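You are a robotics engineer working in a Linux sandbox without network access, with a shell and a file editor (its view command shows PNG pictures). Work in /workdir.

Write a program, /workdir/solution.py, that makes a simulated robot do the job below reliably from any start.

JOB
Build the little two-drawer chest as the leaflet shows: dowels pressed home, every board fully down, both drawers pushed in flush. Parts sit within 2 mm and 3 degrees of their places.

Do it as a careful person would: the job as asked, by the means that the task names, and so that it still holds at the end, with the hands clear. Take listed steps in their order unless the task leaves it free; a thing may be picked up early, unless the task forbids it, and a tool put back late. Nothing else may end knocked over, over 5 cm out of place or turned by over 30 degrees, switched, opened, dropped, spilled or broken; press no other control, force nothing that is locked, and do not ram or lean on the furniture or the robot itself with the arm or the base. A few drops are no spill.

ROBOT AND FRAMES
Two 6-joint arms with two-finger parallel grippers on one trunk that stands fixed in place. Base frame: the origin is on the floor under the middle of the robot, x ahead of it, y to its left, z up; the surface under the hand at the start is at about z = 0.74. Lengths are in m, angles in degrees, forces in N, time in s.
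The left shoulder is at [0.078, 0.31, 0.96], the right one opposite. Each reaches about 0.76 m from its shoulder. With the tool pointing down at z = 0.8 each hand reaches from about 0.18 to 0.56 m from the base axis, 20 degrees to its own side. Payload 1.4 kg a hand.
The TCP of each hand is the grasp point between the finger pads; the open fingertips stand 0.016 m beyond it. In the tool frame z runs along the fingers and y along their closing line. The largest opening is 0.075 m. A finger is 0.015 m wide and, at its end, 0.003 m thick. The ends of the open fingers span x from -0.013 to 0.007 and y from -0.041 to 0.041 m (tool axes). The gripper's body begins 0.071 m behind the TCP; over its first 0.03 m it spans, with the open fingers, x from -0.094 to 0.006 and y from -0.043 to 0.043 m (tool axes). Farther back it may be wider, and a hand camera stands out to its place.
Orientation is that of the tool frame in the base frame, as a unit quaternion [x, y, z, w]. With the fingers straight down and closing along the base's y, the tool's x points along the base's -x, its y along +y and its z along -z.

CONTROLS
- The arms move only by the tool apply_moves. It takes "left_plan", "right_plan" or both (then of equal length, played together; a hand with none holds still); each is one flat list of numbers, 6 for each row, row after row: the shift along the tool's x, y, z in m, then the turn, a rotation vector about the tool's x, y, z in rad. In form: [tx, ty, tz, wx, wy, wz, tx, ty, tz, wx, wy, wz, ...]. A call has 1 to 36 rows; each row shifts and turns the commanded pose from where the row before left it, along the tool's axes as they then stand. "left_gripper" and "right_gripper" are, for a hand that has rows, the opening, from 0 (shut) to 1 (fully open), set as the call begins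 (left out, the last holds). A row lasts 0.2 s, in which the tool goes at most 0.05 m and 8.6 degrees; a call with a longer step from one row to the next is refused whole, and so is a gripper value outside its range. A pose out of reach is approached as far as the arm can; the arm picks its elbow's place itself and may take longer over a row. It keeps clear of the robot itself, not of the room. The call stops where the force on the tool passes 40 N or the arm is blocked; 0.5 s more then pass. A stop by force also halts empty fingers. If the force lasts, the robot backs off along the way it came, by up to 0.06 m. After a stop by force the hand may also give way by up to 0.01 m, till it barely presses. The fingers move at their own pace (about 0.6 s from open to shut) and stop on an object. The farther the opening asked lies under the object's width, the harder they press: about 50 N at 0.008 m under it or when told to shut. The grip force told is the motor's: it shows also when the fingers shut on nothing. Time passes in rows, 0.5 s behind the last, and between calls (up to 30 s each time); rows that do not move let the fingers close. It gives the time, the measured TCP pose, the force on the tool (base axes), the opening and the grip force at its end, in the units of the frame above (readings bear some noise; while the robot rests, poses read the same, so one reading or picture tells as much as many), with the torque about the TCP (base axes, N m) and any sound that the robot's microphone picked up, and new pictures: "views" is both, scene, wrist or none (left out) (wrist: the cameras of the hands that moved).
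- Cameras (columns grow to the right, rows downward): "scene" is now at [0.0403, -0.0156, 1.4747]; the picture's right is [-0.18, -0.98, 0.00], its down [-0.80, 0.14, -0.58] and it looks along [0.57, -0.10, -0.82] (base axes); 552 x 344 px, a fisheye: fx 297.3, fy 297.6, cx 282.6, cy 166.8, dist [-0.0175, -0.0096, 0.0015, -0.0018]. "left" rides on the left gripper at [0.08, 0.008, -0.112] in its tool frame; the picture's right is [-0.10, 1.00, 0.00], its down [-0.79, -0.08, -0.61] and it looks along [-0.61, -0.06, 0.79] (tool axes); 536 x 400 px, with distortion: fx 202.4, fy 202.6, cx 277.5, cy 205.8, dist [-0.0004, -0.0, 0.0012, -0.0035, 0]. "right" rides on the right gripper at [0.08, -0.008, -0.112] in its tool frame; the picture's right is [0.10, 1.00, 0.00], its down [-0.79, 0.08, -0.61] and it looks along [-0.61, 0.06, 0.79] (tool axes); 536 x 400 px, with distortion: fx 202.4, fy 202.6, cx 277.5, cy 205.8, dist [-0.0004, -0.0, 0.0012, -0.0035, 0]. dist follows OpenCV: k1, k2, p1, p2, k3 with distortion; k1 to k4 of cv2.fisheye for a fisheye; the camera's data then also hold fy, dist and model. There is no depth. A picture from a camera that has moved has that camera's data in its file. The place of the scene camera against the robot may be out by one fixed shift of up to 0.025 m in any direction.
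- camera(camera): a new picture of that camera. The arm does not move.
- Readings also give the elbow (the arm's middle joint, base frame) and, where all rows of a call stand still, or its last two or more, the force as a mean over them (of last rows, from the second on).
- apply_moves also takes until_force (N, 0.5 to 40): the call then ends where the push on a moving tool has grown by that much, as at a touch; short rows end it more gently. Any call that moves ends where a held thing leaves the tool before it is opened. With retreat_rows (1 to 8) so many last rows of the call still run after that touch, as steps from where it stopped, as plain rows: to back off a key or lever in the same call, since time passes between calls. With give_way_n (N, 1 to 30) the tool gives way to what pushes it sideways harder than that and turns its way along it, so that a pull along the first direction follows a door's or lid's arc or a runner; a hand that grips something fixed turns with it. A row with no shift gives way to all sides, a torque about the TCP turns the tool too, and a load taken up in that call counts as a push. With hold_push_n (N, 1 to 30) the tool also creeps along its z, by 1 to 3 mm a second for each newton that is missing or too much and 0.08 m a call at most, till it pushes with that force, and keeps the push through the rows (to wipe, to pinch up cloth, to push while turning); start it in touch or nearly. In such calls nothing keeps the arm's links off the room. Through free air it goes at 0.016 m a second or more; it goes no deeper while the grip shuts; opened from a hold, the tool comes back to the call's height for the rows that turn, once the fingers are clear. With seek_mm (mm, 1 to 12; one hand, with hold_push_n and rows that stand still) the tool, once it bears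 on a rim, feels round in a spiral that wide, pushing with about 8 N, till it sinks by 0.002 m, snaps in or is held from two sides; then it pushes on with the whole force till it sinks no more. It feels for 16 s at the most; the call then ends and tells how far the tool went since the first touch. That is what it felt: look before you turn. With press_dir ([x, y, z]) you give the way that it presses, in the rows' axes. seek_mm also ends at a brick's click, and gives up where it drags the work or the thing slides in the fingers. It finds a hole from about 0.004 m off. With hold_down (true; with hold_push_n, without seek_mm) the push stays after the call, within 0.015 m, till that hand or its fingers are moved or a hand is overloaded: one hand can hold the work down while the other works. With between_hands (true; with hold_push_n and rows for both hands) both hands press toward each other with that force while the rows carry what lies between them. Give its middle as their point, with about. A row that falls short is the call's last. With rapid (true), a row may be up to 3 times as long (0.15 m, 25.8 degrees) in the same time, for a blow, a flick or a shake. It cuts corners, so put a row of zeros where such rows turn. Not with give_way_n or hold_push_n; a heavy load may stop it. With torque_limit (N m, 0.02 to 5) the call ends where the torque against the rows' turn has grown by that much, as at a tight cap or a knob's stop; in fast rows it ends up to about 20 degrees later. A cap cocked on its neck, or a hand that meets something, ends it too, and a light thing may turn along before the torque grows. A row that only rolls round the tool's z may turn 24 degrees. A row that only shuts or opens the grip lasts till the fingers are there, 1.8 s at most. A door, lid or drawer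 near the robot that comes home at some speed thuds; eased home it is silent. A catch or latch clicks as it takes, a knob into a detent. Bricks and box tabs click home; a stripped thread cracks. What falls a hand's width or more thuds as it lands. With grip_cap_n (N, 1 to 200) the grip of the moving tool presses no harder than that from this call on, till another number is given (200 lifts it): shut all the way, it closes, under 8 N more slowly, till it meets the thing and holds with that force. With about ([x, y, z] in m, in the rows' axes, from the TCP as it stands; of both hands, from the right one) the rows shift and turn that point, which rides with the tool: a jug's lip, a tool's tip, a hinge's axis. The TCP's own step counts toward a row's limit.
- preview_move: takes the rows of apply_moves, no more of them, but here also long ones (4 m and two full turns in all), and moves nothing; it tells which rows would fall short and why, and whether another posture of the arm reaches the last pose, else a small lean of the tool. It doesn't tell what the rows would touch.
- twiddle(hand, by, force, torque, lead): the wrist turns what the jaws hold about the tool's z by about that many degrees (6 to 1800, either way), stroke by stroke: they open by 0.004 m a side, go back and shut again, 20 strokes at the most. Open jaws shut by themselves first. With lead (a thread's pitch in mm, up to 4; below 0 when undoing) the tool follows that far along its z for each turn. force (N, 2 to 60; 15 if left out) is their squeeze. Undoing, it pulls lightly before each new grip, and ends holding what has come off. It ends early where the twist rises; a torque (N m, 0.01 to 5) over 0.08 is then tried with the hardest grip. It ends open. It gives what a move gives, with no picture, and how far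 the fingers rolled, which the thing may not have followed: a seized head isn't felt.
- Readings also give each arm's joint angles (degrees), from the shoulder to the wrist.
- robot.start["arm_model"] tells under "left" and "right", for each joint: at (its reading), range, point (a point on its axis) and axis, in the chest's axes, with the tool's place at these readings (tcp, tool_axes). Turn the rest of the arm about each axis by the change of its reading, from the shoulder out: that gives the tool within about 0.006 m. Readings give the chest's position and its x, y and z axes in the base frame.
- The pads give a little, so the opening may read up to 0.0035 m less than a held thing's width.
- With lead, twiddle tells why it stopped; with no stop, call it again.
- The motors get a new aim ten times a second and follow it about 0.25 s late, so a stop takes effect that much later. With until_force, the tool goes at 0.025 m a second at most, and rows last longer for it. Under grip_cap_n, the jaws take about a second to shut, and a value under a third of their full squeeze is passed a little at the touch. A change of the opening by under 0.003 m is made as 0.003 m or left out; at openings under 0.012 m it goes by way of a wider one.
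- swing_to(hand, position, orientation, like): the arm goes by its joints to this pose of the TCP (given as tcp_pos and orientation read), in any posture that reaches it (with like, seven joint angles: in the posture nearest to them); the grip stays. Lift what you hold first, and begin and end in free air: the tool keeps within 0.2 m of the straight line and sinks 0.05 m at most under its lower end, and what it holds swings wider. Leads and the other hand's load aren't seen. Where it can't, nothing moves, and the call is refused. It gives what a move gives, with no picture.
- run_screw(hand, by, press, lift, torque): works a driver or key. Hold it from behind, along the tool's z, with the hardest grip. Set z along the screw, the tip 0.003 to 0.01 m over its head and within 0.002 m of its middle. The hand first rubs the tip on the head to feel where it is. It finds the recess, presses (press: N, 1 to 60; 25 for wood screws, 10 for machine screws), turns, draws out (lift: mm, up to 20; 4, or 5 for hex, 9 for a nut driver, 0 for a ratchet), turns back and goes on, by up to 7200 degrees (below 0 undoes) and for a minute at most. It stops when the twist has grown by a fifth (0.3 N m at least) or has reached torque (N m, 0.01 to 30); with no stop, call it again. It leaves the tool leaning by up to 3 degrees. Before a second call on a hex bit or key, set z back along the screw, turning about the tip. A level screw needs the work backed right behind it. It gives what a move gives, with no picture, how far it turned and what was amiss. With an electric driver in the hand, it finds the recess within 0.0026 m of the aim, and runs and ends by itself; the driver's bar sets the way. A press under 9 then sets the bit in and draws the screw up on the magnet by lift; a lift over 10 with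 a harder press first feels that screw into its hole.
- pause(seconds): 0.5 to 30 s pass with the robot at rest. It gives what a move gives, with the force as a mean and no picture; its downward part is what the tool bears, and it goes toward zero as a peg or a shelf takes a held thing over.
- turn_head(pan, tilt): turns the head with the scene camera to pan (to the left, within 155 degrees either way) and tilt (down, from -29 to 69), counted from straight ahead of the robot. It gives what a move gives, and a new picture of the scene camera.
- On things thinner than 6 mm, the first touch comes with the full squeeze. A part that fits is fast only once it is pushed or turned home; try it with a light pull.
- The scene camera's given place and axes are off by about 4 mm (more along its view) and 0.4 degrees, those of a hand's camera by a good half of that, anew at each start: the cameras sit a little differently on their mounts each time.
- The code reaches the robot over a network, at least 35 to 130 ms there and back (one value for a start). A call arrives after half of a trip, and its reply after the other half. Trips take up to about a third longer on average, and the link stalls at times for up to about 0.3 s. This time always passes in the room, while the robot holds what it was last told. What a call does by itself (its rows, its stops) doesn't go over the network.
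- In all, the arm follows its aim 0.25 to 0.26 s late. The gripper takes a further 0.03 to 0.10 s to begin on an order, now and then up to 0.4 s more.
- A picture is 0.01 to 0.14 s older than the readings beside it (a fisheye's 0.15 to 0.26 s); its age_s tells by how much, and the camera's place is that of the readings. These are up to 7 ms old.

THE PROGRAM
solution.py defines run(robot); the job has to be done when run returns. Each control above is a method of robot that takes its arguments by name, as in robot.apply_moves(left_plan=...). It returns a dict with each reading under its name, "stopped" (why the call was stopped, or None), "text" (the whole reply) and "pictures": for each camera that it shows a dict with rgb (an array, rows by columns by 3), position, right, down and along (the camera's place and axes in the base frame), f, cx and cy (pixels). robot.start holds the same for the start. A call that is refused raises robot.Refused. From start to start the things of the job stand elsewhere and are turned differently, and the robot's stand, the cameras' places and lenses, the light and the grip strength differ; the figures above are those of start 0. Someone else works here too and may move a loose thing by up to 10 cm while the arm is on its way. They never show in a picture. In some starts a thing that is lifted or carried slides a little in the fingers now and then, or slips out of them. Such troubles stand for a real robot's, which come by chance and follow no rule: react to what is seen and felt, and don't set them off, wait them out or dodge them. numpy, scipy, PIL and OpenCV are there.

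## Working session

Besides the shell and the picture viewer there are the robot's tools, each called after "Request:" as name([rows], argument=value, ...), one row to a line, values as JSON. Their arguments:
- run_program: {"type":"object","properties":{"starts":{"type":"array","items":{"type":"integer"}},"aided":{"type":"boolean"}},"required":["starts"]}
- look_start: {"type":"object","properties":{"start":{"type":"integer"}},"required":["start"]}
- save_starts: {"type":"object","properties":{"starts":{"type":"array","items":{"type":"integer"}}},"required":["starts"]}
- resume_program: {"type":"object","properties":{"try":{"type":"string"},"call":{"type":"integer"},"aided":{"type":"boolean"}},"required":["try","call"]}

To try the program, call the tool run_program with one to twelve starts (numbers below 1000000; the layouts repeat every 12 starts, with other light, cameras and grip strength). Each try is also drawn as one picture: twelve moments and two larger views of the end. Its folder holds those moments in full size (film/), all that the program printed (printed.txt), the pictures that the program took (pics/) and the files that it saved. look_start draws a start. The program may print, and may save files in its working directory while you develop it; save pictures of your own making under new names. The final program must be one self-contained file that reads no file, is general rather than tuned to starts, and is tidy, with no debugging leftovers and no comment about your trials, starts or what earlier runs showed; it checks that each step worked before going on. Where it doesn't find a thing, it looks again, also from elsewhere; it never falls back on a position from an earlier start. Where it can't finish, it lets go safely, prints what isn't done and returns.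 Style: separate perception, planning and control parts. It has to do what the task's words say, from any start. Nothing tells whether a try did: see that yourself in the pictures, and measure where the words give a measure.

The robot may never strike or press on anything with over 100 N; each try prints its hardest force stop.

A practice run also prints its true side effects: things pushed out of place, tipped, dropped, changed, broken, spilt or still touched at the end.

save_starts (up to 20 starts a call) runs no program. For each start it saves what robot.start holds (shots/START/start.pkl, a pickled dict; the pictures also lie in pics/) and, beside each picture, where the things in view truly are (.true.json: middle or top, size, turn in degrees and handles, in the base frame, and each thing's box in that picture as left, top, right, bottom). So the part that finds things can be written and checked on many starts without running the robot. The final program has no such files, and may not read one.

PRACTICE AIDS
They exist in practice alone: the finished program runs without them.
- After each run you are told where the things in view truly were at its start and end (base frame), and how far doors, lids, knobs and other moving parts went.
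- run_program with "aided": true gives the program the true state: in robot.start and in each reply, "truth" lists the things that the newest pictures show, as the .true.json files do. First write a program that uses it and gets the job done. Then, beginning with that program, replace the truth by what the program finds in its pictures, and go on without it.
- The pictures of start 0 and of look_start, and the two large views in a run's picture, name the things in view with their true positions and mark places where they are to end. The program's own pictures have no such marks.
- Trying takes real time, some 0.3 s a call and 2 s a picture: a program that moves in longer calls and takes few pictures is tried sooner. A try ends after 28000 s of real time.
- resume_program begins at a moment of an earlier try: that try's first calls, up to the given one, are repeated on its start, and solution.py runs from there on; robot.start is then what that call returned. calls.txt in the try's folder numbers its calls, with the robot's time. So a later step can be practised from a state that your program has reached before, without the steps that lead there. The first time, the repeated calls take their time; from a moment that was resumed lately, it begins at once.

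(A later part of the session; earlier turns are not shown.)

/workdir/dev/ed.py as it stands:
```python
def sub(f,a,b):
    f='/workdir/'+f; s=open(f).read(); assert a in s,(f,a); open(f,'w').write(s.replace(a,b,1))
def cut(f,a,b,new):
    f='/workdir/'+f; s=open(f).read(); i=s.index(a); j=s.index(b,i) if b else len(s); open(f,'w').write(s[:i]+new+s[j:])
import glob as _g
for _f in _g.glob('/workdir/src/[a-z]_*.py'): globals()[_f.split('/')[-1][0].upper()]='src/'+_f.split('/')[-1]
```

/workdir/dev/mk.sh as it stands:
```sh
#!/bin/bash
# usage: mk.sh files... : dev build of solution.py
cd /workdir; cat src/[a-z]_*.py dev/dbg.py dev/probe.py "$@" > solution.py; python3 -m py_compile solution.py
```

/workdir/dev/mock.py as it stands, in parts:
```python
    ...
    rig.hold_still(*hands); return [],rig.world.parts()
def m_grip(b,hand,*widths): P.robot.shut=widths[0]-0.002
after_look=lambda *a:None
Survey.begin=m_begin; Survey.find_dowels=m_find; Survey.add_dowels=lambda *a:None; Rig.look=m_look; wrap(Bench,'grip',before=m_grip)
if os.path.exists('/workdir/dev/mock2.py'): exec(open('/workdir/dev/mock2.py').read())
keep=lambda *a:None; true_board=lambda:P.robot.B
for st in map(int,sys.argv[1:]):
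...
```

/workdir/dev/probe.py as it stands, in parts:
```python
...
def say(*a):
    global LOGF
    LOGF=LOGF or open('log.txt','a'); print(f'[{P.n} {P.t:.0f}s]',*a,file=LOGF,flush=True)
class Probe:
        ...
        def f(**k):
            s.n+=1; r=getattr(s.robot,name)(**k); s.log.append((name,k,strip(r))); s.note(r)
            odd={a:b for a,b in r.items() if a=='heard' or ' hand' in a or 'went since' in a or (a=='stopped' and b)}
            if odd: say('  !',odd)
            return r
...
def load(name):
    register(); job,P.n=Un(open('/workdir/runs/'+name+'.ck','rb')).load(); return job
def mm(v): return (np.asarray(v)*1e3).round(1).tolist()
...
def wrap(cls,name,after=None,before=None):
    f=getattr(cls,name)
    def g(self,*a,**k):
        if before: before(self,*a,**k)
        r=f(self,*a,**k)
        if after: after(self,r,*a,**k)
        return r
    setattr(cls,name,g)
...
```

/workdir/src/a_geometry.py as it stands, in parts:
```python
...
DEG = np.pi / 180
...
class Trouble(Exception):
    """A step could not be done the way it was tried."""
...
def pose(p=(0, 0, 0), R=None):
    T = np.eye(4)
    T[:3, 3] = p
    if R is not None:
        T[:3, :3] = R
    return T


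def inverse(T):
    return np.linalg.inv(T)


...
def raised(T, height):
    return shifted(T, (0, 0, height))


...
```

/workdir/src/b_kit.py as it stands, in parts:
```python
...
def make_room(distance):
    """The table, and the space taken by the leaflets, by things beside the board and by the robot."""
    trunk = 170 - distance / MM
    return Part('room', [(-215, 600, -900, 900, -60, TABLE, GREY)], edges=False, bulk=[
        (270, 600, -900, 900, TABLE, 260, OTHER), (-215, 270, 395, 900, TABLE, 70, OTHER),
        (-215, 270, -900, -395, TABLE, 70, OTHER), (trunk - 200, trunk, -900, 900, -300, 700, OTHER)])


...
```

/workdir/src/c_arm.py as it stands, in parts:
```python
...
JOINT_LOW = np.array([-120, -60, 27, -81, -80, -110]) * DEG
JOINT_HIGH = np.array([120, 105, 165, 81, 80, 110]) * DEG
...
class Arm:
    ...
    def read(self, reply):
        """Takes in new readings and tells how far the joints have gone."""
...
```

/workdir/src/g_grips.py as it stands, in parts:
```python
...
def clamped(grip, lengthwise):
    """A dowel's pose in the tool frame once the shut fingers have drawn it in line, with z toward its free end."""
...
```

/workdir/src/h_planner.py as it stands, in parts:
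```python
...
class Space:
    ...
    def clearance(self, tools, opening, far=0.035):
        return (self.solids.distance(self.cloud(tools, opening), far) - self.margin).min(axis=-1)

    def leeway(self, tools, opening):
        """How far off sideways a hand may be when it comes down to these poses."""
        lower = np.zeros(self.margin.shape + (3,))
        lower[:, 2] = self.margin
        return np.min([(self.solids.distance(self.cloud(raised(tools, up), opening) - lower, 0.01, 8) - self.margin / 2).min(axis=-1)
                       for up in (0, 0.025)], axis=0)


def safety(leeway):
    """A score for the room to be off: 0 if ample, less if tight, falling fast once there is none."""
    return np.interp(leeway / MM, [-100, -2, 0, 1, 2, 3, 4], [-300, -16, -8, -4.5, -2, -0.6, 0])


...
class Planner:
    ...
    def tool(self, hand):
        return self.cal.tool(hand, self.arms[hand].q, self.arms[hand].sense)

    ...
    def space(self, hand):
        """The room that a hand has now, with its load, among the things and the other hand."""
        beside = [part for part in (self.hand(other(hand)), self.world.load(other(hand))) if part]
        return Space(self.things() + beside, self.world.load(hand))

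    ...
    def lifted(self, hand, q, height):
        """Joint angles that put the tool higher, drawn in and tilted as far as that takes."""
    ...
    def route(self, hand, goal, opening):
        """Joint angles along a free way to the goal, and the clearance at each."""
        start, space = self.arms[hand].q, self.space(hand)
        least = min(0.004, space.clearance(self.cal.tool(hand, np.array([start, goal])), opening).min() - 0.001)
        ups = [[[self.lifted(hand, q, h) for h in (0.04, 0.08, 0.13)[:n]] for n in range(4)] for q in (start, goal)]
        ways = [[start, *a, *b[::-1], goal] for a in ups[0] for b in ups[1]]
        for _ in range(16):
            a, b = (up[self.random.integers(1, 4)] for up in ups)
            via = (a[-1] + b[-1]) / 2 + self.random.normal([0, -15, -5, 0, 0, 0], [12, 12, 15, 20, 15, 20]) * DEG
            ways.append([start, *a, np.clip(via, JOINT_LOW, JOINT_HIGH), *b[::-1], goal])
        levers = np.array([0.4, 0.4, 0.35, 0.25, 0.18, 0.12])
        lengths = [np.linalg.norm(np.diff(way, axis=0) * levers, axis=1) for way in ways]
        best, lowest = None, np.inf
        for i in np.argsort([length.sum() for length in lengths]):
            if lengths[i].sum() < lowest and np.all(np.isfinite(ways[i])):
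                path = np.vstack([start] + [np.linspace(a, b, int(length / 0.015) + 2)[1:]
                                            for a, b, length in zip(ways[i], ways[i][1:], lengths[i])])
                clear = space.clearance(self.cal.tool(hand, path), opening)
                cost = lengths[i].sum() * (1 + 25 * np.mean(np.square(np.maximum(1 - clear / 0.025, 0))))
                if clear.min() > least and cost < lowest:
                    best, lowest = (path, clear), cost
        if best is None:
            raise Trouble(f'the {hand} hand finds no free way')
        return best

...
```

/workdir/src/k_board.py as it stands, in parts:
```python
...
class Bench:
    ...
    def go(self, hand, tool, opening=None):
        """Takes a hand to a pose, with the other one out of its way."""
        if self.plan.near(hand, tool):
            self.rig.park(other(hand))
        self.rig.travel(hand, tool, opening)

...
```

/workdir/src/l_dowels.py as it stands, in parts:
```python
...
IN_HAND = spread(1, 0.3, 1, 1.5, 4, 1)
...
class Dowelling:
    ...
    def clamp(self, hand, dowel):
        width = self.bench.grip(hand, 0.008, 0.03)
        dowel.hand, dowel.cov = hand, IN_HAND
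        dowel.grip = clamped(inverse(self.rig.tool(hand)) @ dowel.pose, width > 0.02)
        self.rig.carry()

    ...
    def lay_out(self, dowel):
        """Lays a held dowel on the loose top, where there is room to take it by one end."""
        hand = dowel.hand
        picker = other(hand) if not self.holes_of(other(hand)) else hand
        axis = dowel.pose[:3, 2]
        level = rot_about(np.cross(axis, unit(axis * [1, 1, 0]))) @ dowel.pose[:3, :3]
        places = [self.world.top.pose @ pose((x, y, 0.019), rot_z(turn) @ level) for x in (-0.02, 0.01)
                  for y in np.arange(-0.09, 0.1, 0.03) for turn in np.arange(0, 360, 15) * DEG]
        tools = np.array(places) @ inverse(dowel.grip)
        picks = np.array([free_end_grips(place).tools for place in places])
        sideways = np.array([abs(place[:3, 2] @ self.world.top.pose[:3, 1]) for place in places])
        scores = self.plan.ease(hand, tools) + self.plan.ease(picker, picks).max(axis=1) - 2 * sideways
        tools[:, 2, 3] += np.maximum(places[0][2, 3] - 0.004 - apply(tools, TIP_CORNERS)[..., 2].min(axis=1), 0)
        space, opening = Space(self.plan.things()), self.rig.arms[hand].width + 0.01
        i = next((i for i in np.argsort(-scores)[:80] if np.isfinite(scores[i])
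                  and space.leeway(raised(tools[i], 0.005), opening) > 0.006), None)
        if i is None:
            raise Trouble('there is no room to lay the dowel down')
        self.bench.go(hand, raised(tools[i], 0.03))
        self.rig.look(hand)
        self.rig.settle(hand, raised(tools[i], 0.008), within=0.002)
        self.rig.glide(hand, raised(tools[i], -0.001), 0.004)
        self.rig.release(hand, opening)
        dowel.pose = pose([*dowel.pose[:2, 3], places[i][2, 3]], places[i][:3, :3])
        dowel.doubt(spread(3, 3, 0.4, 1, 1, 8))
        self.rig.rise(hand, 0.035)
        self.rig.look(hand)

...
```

```bash
cd /workdir; python3 - <<'EOF'
exec(open('/workdir/dev/ed.py').read())
cut(L,"        i = next((i for i in np.argsort(-scores)[:80]","        self.bench.go(hand, raised(tools[i], 0.03))",'''        scores += safety(space.leeway(raised(tools, 0.005), opening) - 0.003)
        i = scores.argmax()
        if scores[i] < -14:
            raise Trouble('there is no room to lay the dowel down')
''')
EOF
dev/mk.sh dev/y2.py;  LEFT=0 python3 dev/mock.py 0 1 5 6 10 | grep "layout\|Trouble:\|Error\|calls\|empty" | cut -c1-80; for i in 6 8 9; do grep -v "settle\|snap" /tmp/mock$i/log.txt | cut -c1-190 | tail -4; done; python3 -c "
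import pickle,numpy as np
L=pickle.load(open('/tmp/lay.pkl','rb'))
for l in L: print([np.degrees(l[2][h]['q']).round().tolist() for h in ('left','right')])"
```

```text
layout 0: Traceback (most recent call last):
Trouble: no loose dowel can be taken
calls 470 t 774.3999999999967 cpu 10
layout 1: Traceback (most recent call last):
Trouble: there is no room to lay the dowel down
calls 152 t 246.0000000000004 cpu 4
layout 5: Traceback (most recent call last):
Trouble: there is no room to lay the dowel down
calls 94 t 146.40000000000018 cpu 2
layout 6: Traceback (most recent call last):
Trouble: there is no room to lay the dowel down
calls 49 t 77.99999999999999 cpu 1
layout 10: Traceback (most recent call last):
Trouble: there is no room to lay the dowel down
calls 229 t 352.2 cpu 4
[28 49s] chosen [-12.3, -107.5, 4.0] (None,) right -0.3 squeeze
[47 75s] fingers r 0.0 6.0 tip [-14.0, -107.3, -2.9]
[49 78s] == lay_out ('right', [-1.9, -0.0, 9.2], [-0.05, 0.0, -1.0], 30.0)
[49 78s] TROUBLE there is no room to lay the dowel down
[192 301s] chosen [-9.2, -105.7, 4.0] (None,) left -0.5 squeeze
[212 336s] fingers l 0.0 6.0 tip [-8.2, -107.0, -2.0]
[214 339s] == lay_out ('left', [-0.2, 0.0, 9.9], [0.98, -0.0, -0.18], 21.5)
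[214 339s] TROUBLE the left hand finds no free way
[1 3s]   ! {'left hand out of reach': '[-26.8875  14.6128  80.7116  83.7074   0.6811 -27.4549]'}
[1 3s] TROUBLE left hand out of reach
[[29.0, 5.0, 102.0, 74.0, -0.0, 28.0], [15.0, 12.0, 93.0, 74.0, -0.0, 15.0]]
[[-16.0, 13.0, 92.0, 74.0, -0.0, -15.0], [-30.0, 5.0, 94.0, 82.0, 1.0, -29.0]]
[[-7.0, 2.0, 105.0, 73.0, 0.0, -7.0], [-21.0, 6.0, 101.0, 73.0, 0.0, -20.0]]
[[31.0, 5.0, 92.0, 84.0, -0.0, 30.0], [-35.0, 5.0, 102.0, 73.0, 0.0, -35.0]]
[[45.0, 3.0, 94.0, 82.0, -0.0, 44.0], [-22.0, 6.0, 101.0, 74.0, 0.0, -21.0]]
[[-18.0, 16.0, 89.0, 75.0, 0.0, -17.0], [-25.0, 5.0, 101.0, 74.0, 1.0, -25.0]]
[[22.0, 6.0, 101.0, 73.0, -1.0, 22.0], [15.0, 12.0, 94.0, 74.0, -0.0, 14.0]]
[[-16.0, 13.0, 92.0, 75.0, -0.0, -16.0], [-23.0, 6.0, 101.0, 74.0, 0.0, -22.0]]
[[-31.0, 15.0, 90.0, 75.0, -0.0, -30.0], [14.0, 11.0, 95.0, 74.0, -0.0, 14.0]]
[[-30.0, 15.0, 80.0, 85.0, 0.0, -30.0], [31.0, 15.0, 90.0, 75.0, -1.0, 30.0]]
[[21.0, 6.0, 102.0, 73.0, -0.0, 20.0], [-46.0, 3.0, 103.0, 73.0, 1.0, -46.0]]
[[-33.0, 19.0, 84.0, 76.0, 0.0, -33.0], [-41.0, 4.0, 103.0, 73.0, 0.0, -40.0]]
```

```bash
cd /workdir; python3 - <<'EOF'
exec(open('/workdir/dev/ed.py').read())
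sub(L,'''        width = self.bench.grip(hand, 0.008, 0.03)
        dowel.hand, dowel.cov = hand, IN_HAND
        dowel.grip = clamped(inverse(self.rig.tool(hand)) @ dowel.pose, width > 0.02)
''','''        width, tool = self.bench.grip(hand, 0.008, 0.03), self.rig.tool(hand)
        grip = inverse(tool) @ dowel.pose
        if abs(grip[1, 2]) > 0.5:
            grip[:3, 2] = np.cross([0, 1, 0], tool[2, :3])
        dowel.hand, dowel.grip, dowel.cov = hand, clamped(grip, width > 0.02), IN_HAND
''')
sub('dev/mock.py','<-2*DEG','<-4.5*DEG')
sub('dev/mock.py','P.robot.shut=widths[0]-0.002','''
    P.robot.shut=widths[0]-0.002
    if len(widths)==2:
        T=b.rig.tool(hand); d=min(b.world.dowels,key=lambda d:np.linalg.norm(d.pose[:3,3]-T[:3,3]))
        if abs(d.pose[:3,2]@T[:3,1])>0.9: P.robot.shut=0.028''')
open('/workdir/dev/mock2.py','w').write('''
def dbg_route(pl,hand,goal,opening):
    pl.last=(hand,pl.arms[hand].q,goal,opening)
wrap(Planner,'route',before=dbg_route)
_ti=trouble_init
def trouble_init(self,*a):
    _ti(self,*a)
    if 'free way' in a[0]:
        pl=sys._getframe(1).f_locals['self']; f=sys._getframe(1).f_locals
        say('route',f['hand'],(f['start']/DEG).round(),(f['goal']/DEG).round(),'least',f['least'],mm(pl.cal.tool(f['hand'],f['goal'])[:3,3]),[mm(f['space'].clearance(pl.cal.tool(f['hand'],np.array([q]+u[3])),f['opening'])) for q,u in zip((f['start'],f['goal']),f['ups'])])
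''')
EOF
dev/mk.sh dev/y2.py;  LEFT=0 python3 dev/mock.py 1 5 6 8 9 10 | grep "layout\|Trouble:\|Error\|calls\|empty" | cut -c1-80; for i in 8 ; do grep -v "settle\|snap" /tmp/mock$i/log.txt | cut -c1-290 | tail -2; done
```

```text
layout 1: Traceback (most recent call last):
Trouble: no loose dowel can be taken
calls 516 t 839.9999999999956 cpu 11
layout 5: Traceback (most recent call last):
Trouble: the left hand does not reach the hole
calls 537 t 890.3999999999954 cpu 13
layout 6: empty 0
calls 605 t 974.5999999999959 cpu 15
layout 8: s(hand, tool), opening)
Trouble: the left hand finds no free way
calls 214 t 351.80000000000024 cpu 5
layout 9: empty 0
calls 586 t 957.3999999999928 cpu 15
layout 10: s(hand, tool), opening)
Trouble: the left hand finds no free way
calls 229 t 352.2 cpu 4
[214 352s] TROUBLE the left hand finds no free way
[214 352s] route left [-50.  68.  37.  66.  -6. -53.] [-56.  46.  71.  54.  -7. -59.] least 0.004 [-92.0, -89.6, 86.8] [[5.5, 15.4, 28.5, 28.5], [7.0, 7.0, 7.0, -22.5]]
```

```bash
cd /workdir; python3 - <<'EOF'
exec(open('/workdir/dev/ed.py').read())
sub(B,"trunk = 170 -","trunk = 160 -")
cut(H,"        least = min(0.004","        levers =",'''        ends = space.clearance(self.cal.tool(hand, np.array([start, goal])), opening).min() - 0.001
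        ups = [[[self.lifted(hand, q, h) for h in (0.025, 0.05, 0.09, 0.13)[:n]] for n in range(5)] for q in (start, goal)]
        ways = [[start, *a, *b[::-1], goal] for a in ups[0] for b in ups[1]]
        for _ in range(30):
            a, b = (up[self.random.integers(1, 5)] for up in ups)
            via = (a[-1] + b[-1]) / 2 + self.random.normal([0, -10, -5, 0, 0, 0], [12, 12, 15, 20, 15, 20]) * DEG
            ways.append([start, *a, np.clip(via, JOINT_LOW, JOINT_HIGH), *b[::-1], goal])
''')
sub(H,"                if clear.min() > least and cost < lowest:","                cost += 1000 * max(min(ends, 0.004) - clear.min(), 0)\n                if clear.min() > min(ends, 0.001) and cost < lowest:")
sub('dev/mock2.py',"f['least']","f['ends']")
EOF
dev/mk.sh dev/y2.py;  LEFT=0 python3 dev/mock.py 5 8 10 | grep "layout\|Trouble:\|Error\|calls\|empty" | cut -c1-80; for i in 5 8 ; do grep -v "settle\|snap" /tmp/mock$i/log.txt | cut -c1-290 | tail -3; done
```

```text
layout 5: empty 0
calls 558 t 893.5999999999945 cpu 17
layout 8: empty 0
calls 595 t 949.5999999999938 cpu 16
layout 10: empty 0
calls 524 t 826.7999999999962 cpu 13
[535 860s] == insert ('left', [0.2, 0.0, 16.0], [0.21, 0.0, 0.98], 15.0) (115, -127.5)
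[553 888s] press l (22,) True [0 0 0] [[111.5, -127.3, 6.9]]
[556 891s] fingers l 20.0 20.0 tip [111.9, -127.4, 22.0]
[582 927s] == insert ('left', [1.1, 0.0, 16.0], [0.22, 0.0, 0.98], 15.0) (43, 127.5)
[590 944s] press l (22,) True [0 0 0] [[42.7, 127.8, 12.6]]
[593 947s] fingers l 20.0 20.0 tip [43.6, 127.4, 27.8]
```

Request:
run_program(starts=[34,42,27], aided=true)

```text
start 34: the program ran to its end; ended at 79 s after 33 calls; force stops 0; side effects: dc board is still touched; picture: runs/022_start34/film.png
truly, at the start (base frame, m): chest plinth middle [0.585, -0.05, 0.757], turned -90.0 degrees; chest side middle [0.5, 0.229, 0.791], turned -90.0 degrees; chest partition middle [0.493, 0.135, 0.791], turned -90.0 degrees; chest side middle [0.5, 0.182, 0.791], turned -90.0 degrees; hardboard back middle [0.5, 0.272, 0.786], turned 0.0 degrees; chest top middle [0.4, -0.05, 0.794], turned -90.0 degrees; trinket drawer middle [0.397, -0.354, 0.785], turned -157.0 degrees; trinket drawer middle [0.687, -0.346, 0.785], turned -104.0 degrees; fluted dowel middle [0.416, -0.201, 0.753], turned -71.0 degrees; fluted dowel middle [0.44, -0.228, 0.767], turned -90.0 degrees; fluted dowel middle [0.498, -0.277, 0.753], turned -57.0 degrees; fluted dowel middle [0.557, -0.292, 0.753], turned -79.0 degrees; fluted dowel middle [0.707, -0.133, 0.744], turned -21.0 degrees; purple t-shirt middle [0.529, 0.457, 0.773], its own corners (two of the hem, then the upper outer ends) [[0.551, 0.401, 0.741], [0.504, 0.451, 0.741], [0.54, 0.563, 0.744], [0.565, 0.485, 0.741]], the middle of its top edge [0.559, 0.47, 0.802], 18% lying open; blue work board middle [0.5, -0.05, 0.757], turned -90.0 degrees; folded teal t-shirt middle [0.51, -0.583, 0.771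], turned -89.0 degrees
truly, at the end (base frame, m): chest plinth middle [0.585, -0.05, 0.757], turned -90.0 degrees; chest side middle [0.5, 0.229, 0.791], turned -90.0 degrees; chest partition middle [0.494, 0.135, 0.791], turned -90.0 degrees; chest side middle [0.5, 0.182, 0.791], turned -90.0 degrees; hardboard back middle [0.5, 0.272, 0.786], turned 0.0 degrees; chest top middle [0.4, -0.05, 0.794], turned -90.0 degrees; trinket drawer middle [0.397, -0.354, 0.785], turned -157.0 degrees; trinket drawer middle [0.687, -0.346, 0.785], turned -104.0 degrees; fluted dowel middle [0.416, -0.201, 0.753], turned -71.0 degrees; fluted dowel middle [0.44, -0.228, 0.767], turned -90.0 degrees; fluted dowel middle [0.557, -0.292, 0.753], turned -79.0 degrees; fluted dowel middle [0.707, -0.133, 0.744], turned -21.0 degrees; purple t-shirt middle [0.529, 0.457, 0.773], its own corners (two of the hem, then the upper outer ends) [[0.551, 0.401, 0.741], [0.504, 0.451, 0.741], [0.54, 0.563, 0.744], [0.565, 0.485, 0.741]], the middle of its top edge [0.559, 0.47, 0.802], 18% lying open; folded teal t-shirt middle [0.51, -0.583, 0.771], turned -89.0 degrees; folded teal t-shirt middle [0.518, -0.578, 0.75], turned -91.0 degrees; blue work board middle [0.5, -0.05, 0.757], turned -90.0 degrees
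       ~~~~~~~~~~~~~^^^^^^^^^^^^^^^^^^^^^^^^^^^^^^^^^^^^^^^^^
  File "solution.py", line 1747, in slide_board
    openings = {hand: self.take_handle(hand, moved) for hand in HANDS}
                      ~~~~~~~~~~~~~~~~^^^^^^^^^^^^^
  File "solution.py", line 1740, in take_handle
    self.grip(hand, width)
    ~~~~~~~~~^^^^^^^^^^^^^
  File "solution.py", line 1722, in grip
    raise Trouble(f'the {hand} fingers have missed their hold')
<run_path>.Trouble: the left fingers have missed their hold

calls 33 t 78.6 cpu 6

start 42: the program ran to its end; ended at 78 s after 32 calls; force stops 0; side effects: dc board is still touched; picture: runs/022_start42/film.png
truly, at the start (base frame, m): chest plinth middle [0.588, -0.048, 0.757], turned -92.0 degrees; chest side middle [0.512, 0.234, 0.791], turned -92.0 degrees; chest partition middle [0.503, 0.14, 0.791], turned -92.0 degrees; chest side middle [0.511, 0.187, 0.791], turned -92.0 degrees; hardboard back middle [0.514, 0.277, 0.786], turned -2.0 degrees; chest top middle [0.403, -0.041, 0.794], turned -92.0 degrees; trinket drawer middle [0.401, -0.335, 0.785], turned -156.0 degrees; trinket drawer middle [0.58, -0.328, 0.785], turned -92.0 degrees; fluted dowel middle [0.42, -0.194, 0.753], turned 112.0 degrees; fluted dowel middle [0.537, -0.196, 0.753], turned 50.0 degrees; fluted dowel middle [0.682, -0.267, 0.75], turned -33.0 degrees; purple t-shirt middle [0.529, 0.457, 0.773], its own corners (two of the hem, then the upper outer ends) [[0.551, 0.401, 0.741], [0.504, 0.451, 0.741], [0.54, 0.563, 0.744], [0.565, 0.485, 0.741]], the middle of its top edge [0.559, 0.47, 0.802], 18% lying open; blue work board middle [0.503, -0.045, 0.757], turned -92.0 degrees
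truly, at the end (base frame, m): chest plinth middle [0.588, -0.048, 0.757], turned -92.0 degrees; chest side middle [0.512, 0.234, 0.791], turned -92.0 degrees; chest partition middle [0.503, 0.14, 0.791], turned -92.0 degrees; chest side middle [0.511, 0.187, 0.791], turned -92.0 degrees; hardboard back middle [0.514, 0.277, 0.786], turned -2.0 degrees; chest top middle [0.403, -0.041, 0.794], turned -92.0 degrees; trinket drawer middle [0.401, -0.335, 0.785], turned -156.0 degrees; trinket drawer middle [0.58, -0.328, 0.785], turned -92.0 degrees; fluted dowel middle [0.487, -0.152, 0.753], turned 4.0 degrees; fluted dowel middle [0.42, -0.194, 0.753], turned 112.0 degrees; fluted dowel middle [0.537, -0.196, 0.753], turned 50.0 degrees; fluted dowel middle [0.682, -0.267, 0.75], turned -33.0 degrees; purple t-shirt middle [0.529, 0.457, 0.773], its own corners (two of the hem, then the upper outer ends) [[0.551, 0.401, 0.741], [0.504, 0.451, 0.741], [0.54, 0.563, 0.744], [0.565, 0.485, 0.741]], the middle of its top edge [0.559, 0.47, 0.802], 18% lying open; folded teal t-shirt middle [0.51, -0.583, 0.771], turned -89.0 degrees; folded teal t-shirt middle [0.518, -0.578, 0.75], turned -91.0 degrees; blue work board middle [0.503, -0.045, 0.757], turned -92.0 degrees
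       ~~~~~~~~~~~~~^^^^^^^^^^^^^^^^^^^^^^^^^^^^^^^^^^^^^^^^^
  File "solution.py", line 1747, in slide_board
    openings = {hand: self.take_handle(hand, moved) for hand in HANDS}
                      ~~~~~~~~~~~~~~~~^^^^^^^^^^^^^
  File "solution.py", line 1740, in take_handle
    self.grip(hand, width)
    ~~~~~~~~~^^^^^^^^^^^^^
  File "solution.py", line 1722, in grip
    raise Trouble(f'the {hand} fingers have missed their hold')
<run_path>.Trouble: the left fingers have missed their hold

calls 32 t 77.8 cpu 6

start 27: the program ran to its end; ended at 79 s after 34 calls; force stops 0; side effects: dc board is still touched; picture: runs/022_start27/film.png
truly, at the start (base frame, m): chest plinth middle [0.6, 0.041, 0.757], turned -90.0 degrees; chest side middle [0.516, 0.32, 0.791], turned -90.0 degrees; chest partition middle [0.509, 0.226, 0.791], turned -90.0 degrees; chest side middle [0.516, 0.273, 0.791], turned -90.0 degrees; hardboard back middle [0.516, 0.363, 0.786], turned 0.0 degrees; chest top middle [0.415, 0.041, 0.794], turned -90.0 degrees; trinket drawer middle [0.447, -0.275, 0.785], turned -91.0 degrees; trinket drawer middle [0.601, -0.239, 0.785], turned -90.0 degrees; fluted dowel middle [0.508, -0.168, 0.753], turned -148.0 degrees; fluted dowel middle [0.691, -0.105, 0.753], turned 167.0 degrees; fluted dowel middle [0.457, -0.179, 0.753], turned -43.0 degrees; fluted dowel middle [0.396, -0.113, 0.753], turned 98.0 degrees; blue work board middle [0.515, 0.041, 0.757], turned -90.0 degrees
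truly, at the end (base frame, m): chest plinth middle [0.6, 0.041, 0.757], turned -90.0 degrees; chest side middle [0.516, 0.32, 0.791], turned -90.0 degrees; chest partition middle [0.509, 0.226, 0.791], turned -90.0 degrees; chest side middle [0.516, 0.273, 0.791], turned -90.0 degrees; hardboard back middle [0.516, 0.363, 0.786], turned 0.0 degrees; chest top middle [0.415, 0.041, 0.794], turned -90.0 degrees; trinket drawer middle [0.447, -0.275, 0.785], turned -91.0 degrees; trinket drawer middle [0.601, -0.239, 0.785], turned -90.0 degrees; fluted dowel middle [0.691, -0.105, 0.753], turned 167.0 degrees; purple t-shirt middle [0.529, 0.558, 0.773], its own corners (two of the hem, then the upper outer ends) [[0.551, 0.501, 0.741], [0.504, 0.551, 0.741], [0.539, 0.663, 0.744], [0.565, 0.586, 0.741]], the middle of its top edge [0.559, 0.57, 0.802], 18% lying open; folded teal t-shirt middle [0.51, -0.483, 0.771], turned -89.0 degrees; folded teal t-shirt middle [0.519, -0.478, 0.75], turned -91.0 degrees; blue work board middle [0.515, 0.041, 0.757], turned -90.0 degrees
       ~~~~~~~~~~~~~^^^^^^^^^^^^^^^^^^^^^^^^^^^^^^^^^^^^^^^^^
  File "solution.py", line 1747, in slide_board
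    openings = {hand: self.take_handle(hand, moved) for hand in HANDS}
                      ~~~~~~~~~~~~~~~~^^^^^^^^^^^^^
  File "solution.py", line 1740, in take_handle
    self.grip(hand, width)
    ~~~~~~~~~^^^^^^^^^^^^^
  File "solution.py", line 1722, in grip
    raise Trouble(f'the {hand} fingers have missed their hold')
<run_path>.Trouble: the left fingers have missed their hold

calls 34 t 78.8 cpu 6
```

```bash
cd /workdir; for s in 34 42 27; do tail -n +11 runs/022_start$s/log.txt | cut -c1-170; done; python3 - <<'EOF'
import cv2,glob,numpy as np
fs=sorted(glob.glob('/workdir/runs/022_start34/ov/*'))[-2:]
cv2.imwrite('/tmp/b.png',np.hstack([cv2.imread(f)[150:700,200:900] for f in fs]))
EOF
```

```text
[24 62s] fingers [[-0.3, 0.6, 0.4], [-1.7, 0.5, -1.3]]
[24 62s] drawer [-102.4, -303.1, 37.3] -65.7 ([-103.0, -304.0, 36.0], np.float64(-67.0), 0)
[24 62s] drawer [187.0, -295.4, 35.7] -14.1 ([187.0, -296.0, 36.0], np.float64(-14.0), 6)
[26 68s] look l [(169, 183)] unseen []
[27 70s] settle l [0.2, 0.6, -0.7]
[30 75s] settle l [-0.3, -0.4, 0.4]
[31 76s] look l [(134, 148)] unseen []
[33 79s] fingers l 0.0 16.3 tip [-74.0, 322.4, 8.6]
[33 79s] TROUBLE the left fingers have missed their hold
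[24 63s] fingers [[-1.2, -2.0, -1.9], [2.8, 0.7, 1.2]]
[24 63s] drawer [-90.1, -292.7, 37.5] -61.2 ([-91.9, -293.4, 36.0], np.float64(-64.0), 0)
[24 63s] drawer [87.2, -280.9, 36.1] 0.4 ([86.8, -280.1, 36.0], np.float64(0.0), 0)
[26 68s] look l [(158, 175)] unseen []
[27 70s] settle l [0.1, -0.5, -0.0]
[29 74s] settle l [0.0, 1.2, -0.2]
[30 75s] look l [(131, 150)] unseen []
[32 78s] fingers l 0.0 16.3 tip [-73.7, 321.9, 9.5]
[32 78s] TROUBLE the left fingers have missed their hold
[24 62s] fingers [[2.8, -1.1, 2.8], [1.7, -1.7, -0.1]]
[24 62s] drawer [-67.0, -311.7, 35.9] -0.0 ([-68.0, -316.0, 36.0], np.float64(-1.0), 0)
[24 62s] drawer [85.4, -276.5, 37.9] -0.3 ([86.0, -280.0, 36.0], np.float64(0.0), 0)
[26 67s] look l [(163, 179)] unseen []
[27 69s] settle l [0.5, -1.0, 0.1]
[31 76s] settle l [0.0, 0.2, 0.8]
[32 76s] look l [(121, 141)] unseen []
[34 79s] fingers l 0.0 16.4 tip [-75.4, 321.6, 8.7]
[34 79s] TROUBLE the left fingers have missed their hold
```

View /tmp/b.png

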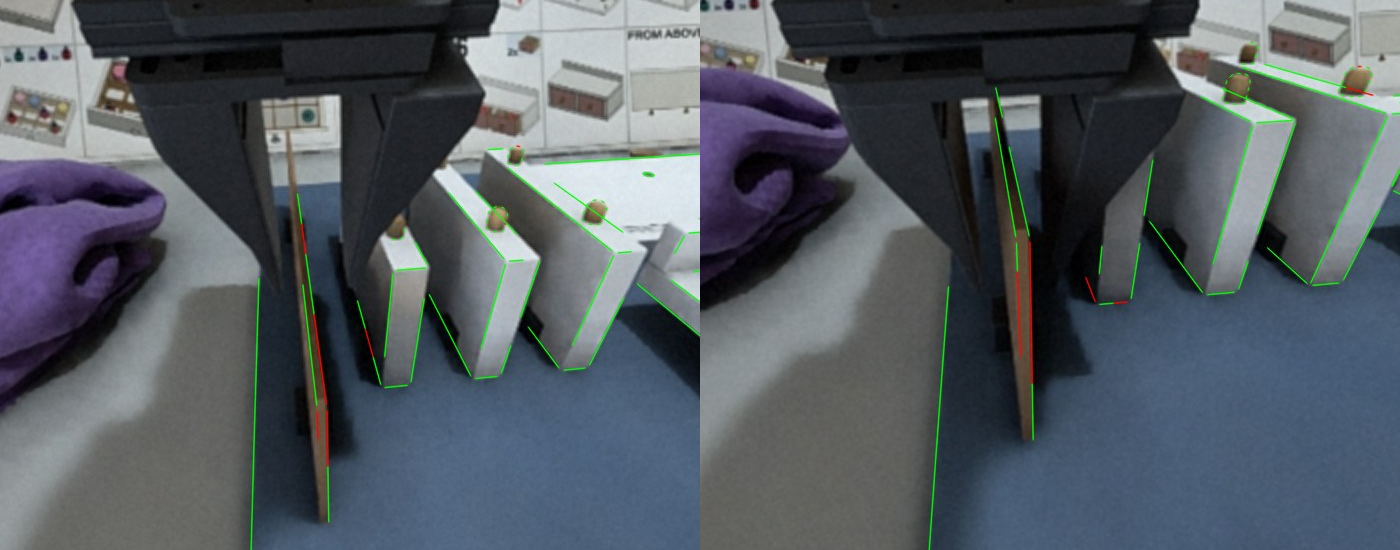

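```bash
cd /workdir; ls; wc -l src/*.py dev/*.py | tail -60; cat dev/mk.sh; cat dev/y2.py; cat dev/ed.py
```

```text
__pycache__
dev
pics
runs
shots
solution.py
src
start0
tmp
   201 src/l_dowels.py
    52 dev/bot1.py
    45 dev/cal1.py
    10 dev/cal2.py
    31 dev/cal3.py
   118 dev/cell0.py
    11 dev/crop.py
    34 dev/dbg.py
    24 dev/e1.py
    26 dev/e2.py
    26 dev/e3.py
    22 dev/e4.py
    13 dev/e5.py
    32 dev/e6.py
    16 dev/e7.py
     6 dev/ed.py
     2 dev/env.py
    29 dev/fitkin.py
    15 dev/fr.py
    43 dev/geo.py
    28 dev/kin.py
    36 dev/lib0.py
    64 dev/mock.py
    10 dev/mock2.py
    13 dev/mont.py
    65 dev/probe.py
    14 dev/ser.py
    24 dev/stiff.py
    14 dev/t1.py
    16 dev/t10.py
     8 dev/t11.py
    12 dev/t12.py
    49 dev/t13.py
     7 dev/t14.py
    18 dev/t2.py
    30 dev/t20.py
    17 dev/t21.py
    15 dev/t22.py
    27 dev/t23.py
    31 dev/t24.py
     9 dev/t25.py
    15 dev/t26.py
    17 dev/t3.py
    31 dev/t4.py
    28 dev/t5.py
     7 dev/t6.py
    27 dev/t7.py
    21 dev/t8.py
    23 dev/t9.py
     5 dev/view.py
    17 dev/x1.py
    22 dev/x2.py
    30 dev/x3.py
    35 dev/x4.py
    29 dev/x5.py
    16 dev/x6.py
    28 dev/x7.py
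    15 dev/y1.py
    23 dev/y2.py
  3423 total
#!/bin/bash
# usage: mk.sh files... : dev build of solution.py
cd /workdir; cat src/[a-z]_*.py dev/dbg.py dev/probe.py "$@" > solution.py; python3 -m py_compile solution.py
def show(d): return mm(d.pose[:3,3])
def hooks():
    for n in ('pick','lay_out','hand_over','insert'):
        wrap(Dowelling,n,before=lambda s,*a,n=n:say('==',n,*[(d.hand,mm(d.grip[:3,3]),d.grip[:3,2].round(2).tolist(),mm(s.overlap(d))) for d in a[:1]],*a[1:]))
    wrap(Dowelling,'choose_dowel',lambda s,r:r[0] and say('chosen',show(r[0]),true_of(r[0]),r[1].hand,round(r[1].score,1),'squeeze' if r[2] else ''))
    wrap(Rig,'set_fingers',lambda s,r,h,o,**k:say('fingers',h[0],mm(o),mm(r),'tip',mm(apply(s.tool(h),TIP_MIDDLE))))
    wrap(Rig,'press',lambda s,r,h,*a,**k:say('press',h[0],a,r,s.arms[h].force,[mm(apply(d.pose,DOWEL_END)) for d in s.world.dowels if d.hand]))
def run(robot):
    instrument(robot); hooks()
    try:
        w=World(); rig=Rig(P,w); sv=Survey(rig); b=Bench(sv); sv.begin()
        say('fingers',[mm((rig.cal.seat[h]@rig.cal.fingers[h])[:3,3]) for h in HANDS])
        for d in w.drawers: say('drawer',mm(apply(d.pose,[.0495,0,.0365])),round(heading(d.pose)/DEG,1),true_of(d))
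        B=rig.cal.board(); b.slide_board(shifted(B,[-min(B[0,3]-0.4,0.145),0,0]))
        B=true_board(); say('board',mm(B[:3,3]),heading(B)/DEG,'est',mm(rig.cal.board()[:3,3]),heading(rig.cal.board())/DEG)
        sv.find_dowels(6); say('dowels',[(show(d),true_of(d)[0]) for d in w.dowels])
        dw=Dowelling(b); keep(dw,'found')
        for i in range(40):
            dw.advance()
            if len(dw.empty)<=int(os.environ.get("LEFT",3)): break
        print('empty',len(dw.empty))
    except Exception: print(traceback.format_exc()[-500:])
    finally: finish()
def sub(f,a,b):
    f='/workdir/'+f; s=open(f).read(); assert a in s,(f,a); open(f,'w').write(s.replace(a,b,1))
def cut(f,a,b,new):
    f='/workdir/'+f; s=open(f).read(); i=s.index(a); j=s.index(b,i) if b else len(s); open(f,'w').write(s[:i]+new+s[j:])
import glob as _g
for _f in _g.glob('/workdir/src/[a-z]_*.py'): globals()[_f.split('/')[-1][0].upper()]='src/'+_f.split('/')[-1]
```

```bash
cd /workdir; cat src/a_geometry.py src/b_kit.py
```

```text
"""Builds the two-drawer chest of the leaflet with a two-armed robot.

The work is described in the frame of the blue work board (x away from the robot, y to the
left, z up from the board's face).  The parts of the program are: geometry and kit, arm model,
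perception, planning, control, and the steps of the job.
"""
import copy
import itertools

import cv2
import numpy as np
from scipy.spatial.transform import Rotation

MM = 0.001
DEG = np.pi / 180
HANDS = ('left', 'right')


class Trouble(Exception):
    """A step could not be done the way it was tried."""


# ======================================================================================
# Geometry
# ======================================================================================

def rot_x(a):
    c, s = np.cos(a), np.sin(a)
    return np.array([[1, 0, 0], [0, c, -s], [0, s, c]])


def rot_y(a):
    c, s = np.cos(a), np.sin(a)
    return np.array([[c, 0, s], [0, 1, 0], [-s, 0, c]])


def rot_z(a):
    c, s = np.cos(a), np.sin(a)
    return np.array([[c, -s, 0], [s, c, 0], [0, 0, 1]])


def rot_about(vector):
    return cv2.Rodrigues(np.asarray(vector, float))[0]


def rotvec(R):
    return Rotation.from_matrix(R).as_rotvec()


def pose(p=(0, 0, 0), R=None):
    T = np.eye(4)
    T[:3, 3] = p
    if R is not None:
        T[:3, :3] = R
    return T


def inverse(T):
    return np.linalg.inv(T)


def apply(T, points):
    """One or many points, moved by one or many poses."""
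    points = np.asarray(points)
    shift = T[..., :3, 3] if T.ndim == 2 or points.ndim == 1 else T[..., None, :3, 3]
    return points @ np.swapaxes(T[..., :3, :3], -1, -2) + shift


def step_pose(step):
    """Pose of a small step: a shift and a rotation vector."""
    return pose(step[:3], rot_about(step[3:]))


def step_between(A, B):
    """The step, in the axes of A, that leads from pose A to pose B."""
    return np.r_[A[:3, :3].T @ (B[:3, 3] - A[:3, 3]), rotvec(A[:3, :3].T @ B[:3, :3])]


def shifted(T, shift):
    T = T.copy()
    T[..., :3, 3] += shift
    return T


def raised(T, height):
    return shifted(T, (0, 0, height))


def blend(A, B, share):
    return A @ step_pose(share * step_between(A, B))


def unit(v):
    v = np.asarray(v, float)
    return v / np.linalg.norm(v, axis=-1, keepdims=True)


def heading(T):
    return np.arctan2(T[1, 0], T[0, 0])


def spread(x, y, z, rx, ry, rz):
    """Covariance of a pose from standard deviations in millimetres and degrees."""
    return np.diag(np.square([x * MM, y * MM, z * MM, rx * DEG, ry * DEG, rz * DEG]))


# ======================================================================================
# The kit: shapes of the parts, in millimetres, each in its own frame
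# ======================================================================================

OTHER, WHITE, BLUE, WOOD, PINK, BLACK, BROWN, GREY = range(8)


class Part:
    """A rigid thing, and where it is.

    Its outline comes from boxes and from round pieces (pins, holes); the bulk lists further
    boxes that only take up room.  A held part has a hand, and a grip: its pose in that tool's frame.
    """

    def __init__(self, name, boxes=(), rounds=(), bulk=(), at=None, edges=True):
        self.name = name
        self.boxes, self.bulk = ([(np.array(b[0:6:2]) * MM, np.array(b[1:6:2]) * MM, b[6]) for b in group]
                                 for group in (boxes, bulk))
        self.rounds = [(points * MM, colour) for points, colour in rounds]
        self.edges = edges
        self.pose = np.eye(4) if at is None else at
        self.cov = spread(0.4, 0.4, 0.2, 0.1, 0.1, 0.2)
        self.hand = None
        self.grip = None
        self.home = False

    def doubt(self, cov, axes=np.eye(3)):
        """Sets how uncertain the pose is, along and about some axes."""
        turn = np.kron(np.eye(2), self.pose[:3, :3].T @ axes)
        self.cov = turn @ cov @ turn.T


def turned(profile, x=0.0, y=0.0):
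    """Points on an upright round piece; the profile lists (height, radius)."""
    a = np.arange(16) * np.pi / 8
    return np.vstack([np.c_[x + r * np.cos(a), y + r * np.sin(a), np.full(16, z)] for z, r in profile])


PEGS = (-42, 30)
PLINTH_X, PLINTH_TOP = 85, 17
HOLES = [(PLINTH_X + x, y) for y in (-127.5, 0, 127.5) for x in PEGS]
HOLDER_Y = -178
HOLDER_HOLES = [(x, HOLDER_Y) for x in (-100, -60, -20, 20, 60, 100)]
UPRIGHTS = {'partition': (54.2, 185, 0), 'right side': (67.5, 232, -127.5), 'left side': (67.5, 279, 127.5)}
BACK_Y = 322
TABLE = -9


def make_board():
    """The work board with all that is fixed to it: the plinth, a dowel holder, rails and clips."""
    holes = [(turned([(PLINTH_TOP, 4.2)], x, y), BLACK) for x, y in HOLES]
    rails = [(-150, -50, y - 6, y + 6, 0, 25, BLACK) for y in (-70, 70)]
    racks = [(y, 40, 8) for _, y, _ in UPRIGHTS.values()] + [(BACK_Y, 75, 2)]
    clips = [(a * x - 8, a * x + 8, y + b * (half + 2) - 2, y + b * (half + 2) + 2, 0, 16, BLACK)
             for y, x, half in racks for a in (-1, 1) for b in (-1, 1)]
    boxes = [(-180, 180, -350.3, 350.3, -8, -0.7, BLUE), (17.6, 152.4, -134.8, 134.8, 2.5, 16.8, WHITE),
             (-120, 120, -193.3, -163, 0.5, 11.3, BLACK)]
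    return Part('work board', boxes, holes, rails + clips)


def make_upright(name):
    rear, y, _ = UPRIGHTS[name]
    pins = [(turned([(75, 4), (82.5, 4), (84.7, 2.5)], x), WOOD) for x in PEGS]
    return Part(name, [(-67.5, rear, -7.4, 7.4, 0.5, 74.7, WHITE)], pins,
                [(x - 4, x + 4, -4, 4, 75, 85, WOOD) for x in PEGS], pose((0, y * MM, 0)))


def make_back():
    return Part('back', [(-124.5, 124.5, -1.4, 1.4, -0.3, 73.2, BROWN)], at=pose((0, BACK_Y * MM, 0)))


def make_top():
    return Part('top', [(-67.4, 67.4, -134.8, 134.8, 0.3, 14.8, WHITE), (55.6, 67.4, -134.8, 134.8, 14.8, 40, WHITE)],
                at=pose((-0.1, 0, 0.025)))


def make_drawer(at):
    """A drawer; its frame is at the middle of the front's lower edge, with x toward the back."""
    boxes = [(0, 7.8, -55.2, 55.2, 0.5, 73, PINK), (7.8, 119, -50.3, -44.8, 0, 63, WOOD),
             (7.8, 119, 44.8, 50.3, 0, 63, WOOD), (114, 119, -44.8, 44.8, 0, 63, WOOD), (7.8, 114, -44.8, 44.8, 0, 4.5, WOOD)]
    knob = turned([(-20, 5), (-17, 8), (-13, 8)])[:, ::-1] + [0, 0, 36.5]
    return Part('drawer', boxes, [(knob, WOOD)], [(-20, 0, -8, 8, 28.5, 44.5, WOOD)], at)


def make_dowel(at):
    """A dowel; its frame is in its middle, with z along it."""
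    shape = turned([(-15, 2.6), (-13.3, 4), (13.3, 4), (15, 2.6)])
    return Part('dowel', rounds=[(shape, WOOD)], bulk=[(-3.8, 3.8, -3.8, 3.8, -15, 15, WOOD)], at=at)


def make_room(distance):
    """The table, and the space taken by the leaflets, by things beside the board and by the robot."""
    trunk = 160 - distance / MM
    return Part('room', [(-215, 600, -900, 900, -60, TABLE, GREY)], edges=False, bulk=[
        (270, 600, -900, 900, TABLE, 260, OTHER), (-215, 270, 395, 900, TABLE, 70, OTHER),
        (-215, 270, -900, -395, TABLE, 70, OTHER), (trunk - 200, trunk, -900, 900, -300, 700, OTHER)])


class World:
    """What is known of the things on the table."""

    def __init__(self):
        self.room, self.board = None, make_board()
        self.uprights = [make_upright(name) for name in UPRIGHTS]
        self.back, self.top = make_back(), make_top()
        self.drawers, self.dowels = [], []

    def parts(self):
        return [self.board, *self.uprights, self.back, self.top, *self.drawers, *self.dowels]

    def loose_dowels(self):
        return [dowel for dowel in self.dowels if not dowel.home and not dowel.hand]

    def load(self, hand):
        return next((part for part in self.parts() if part.hand == hand), None)
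```

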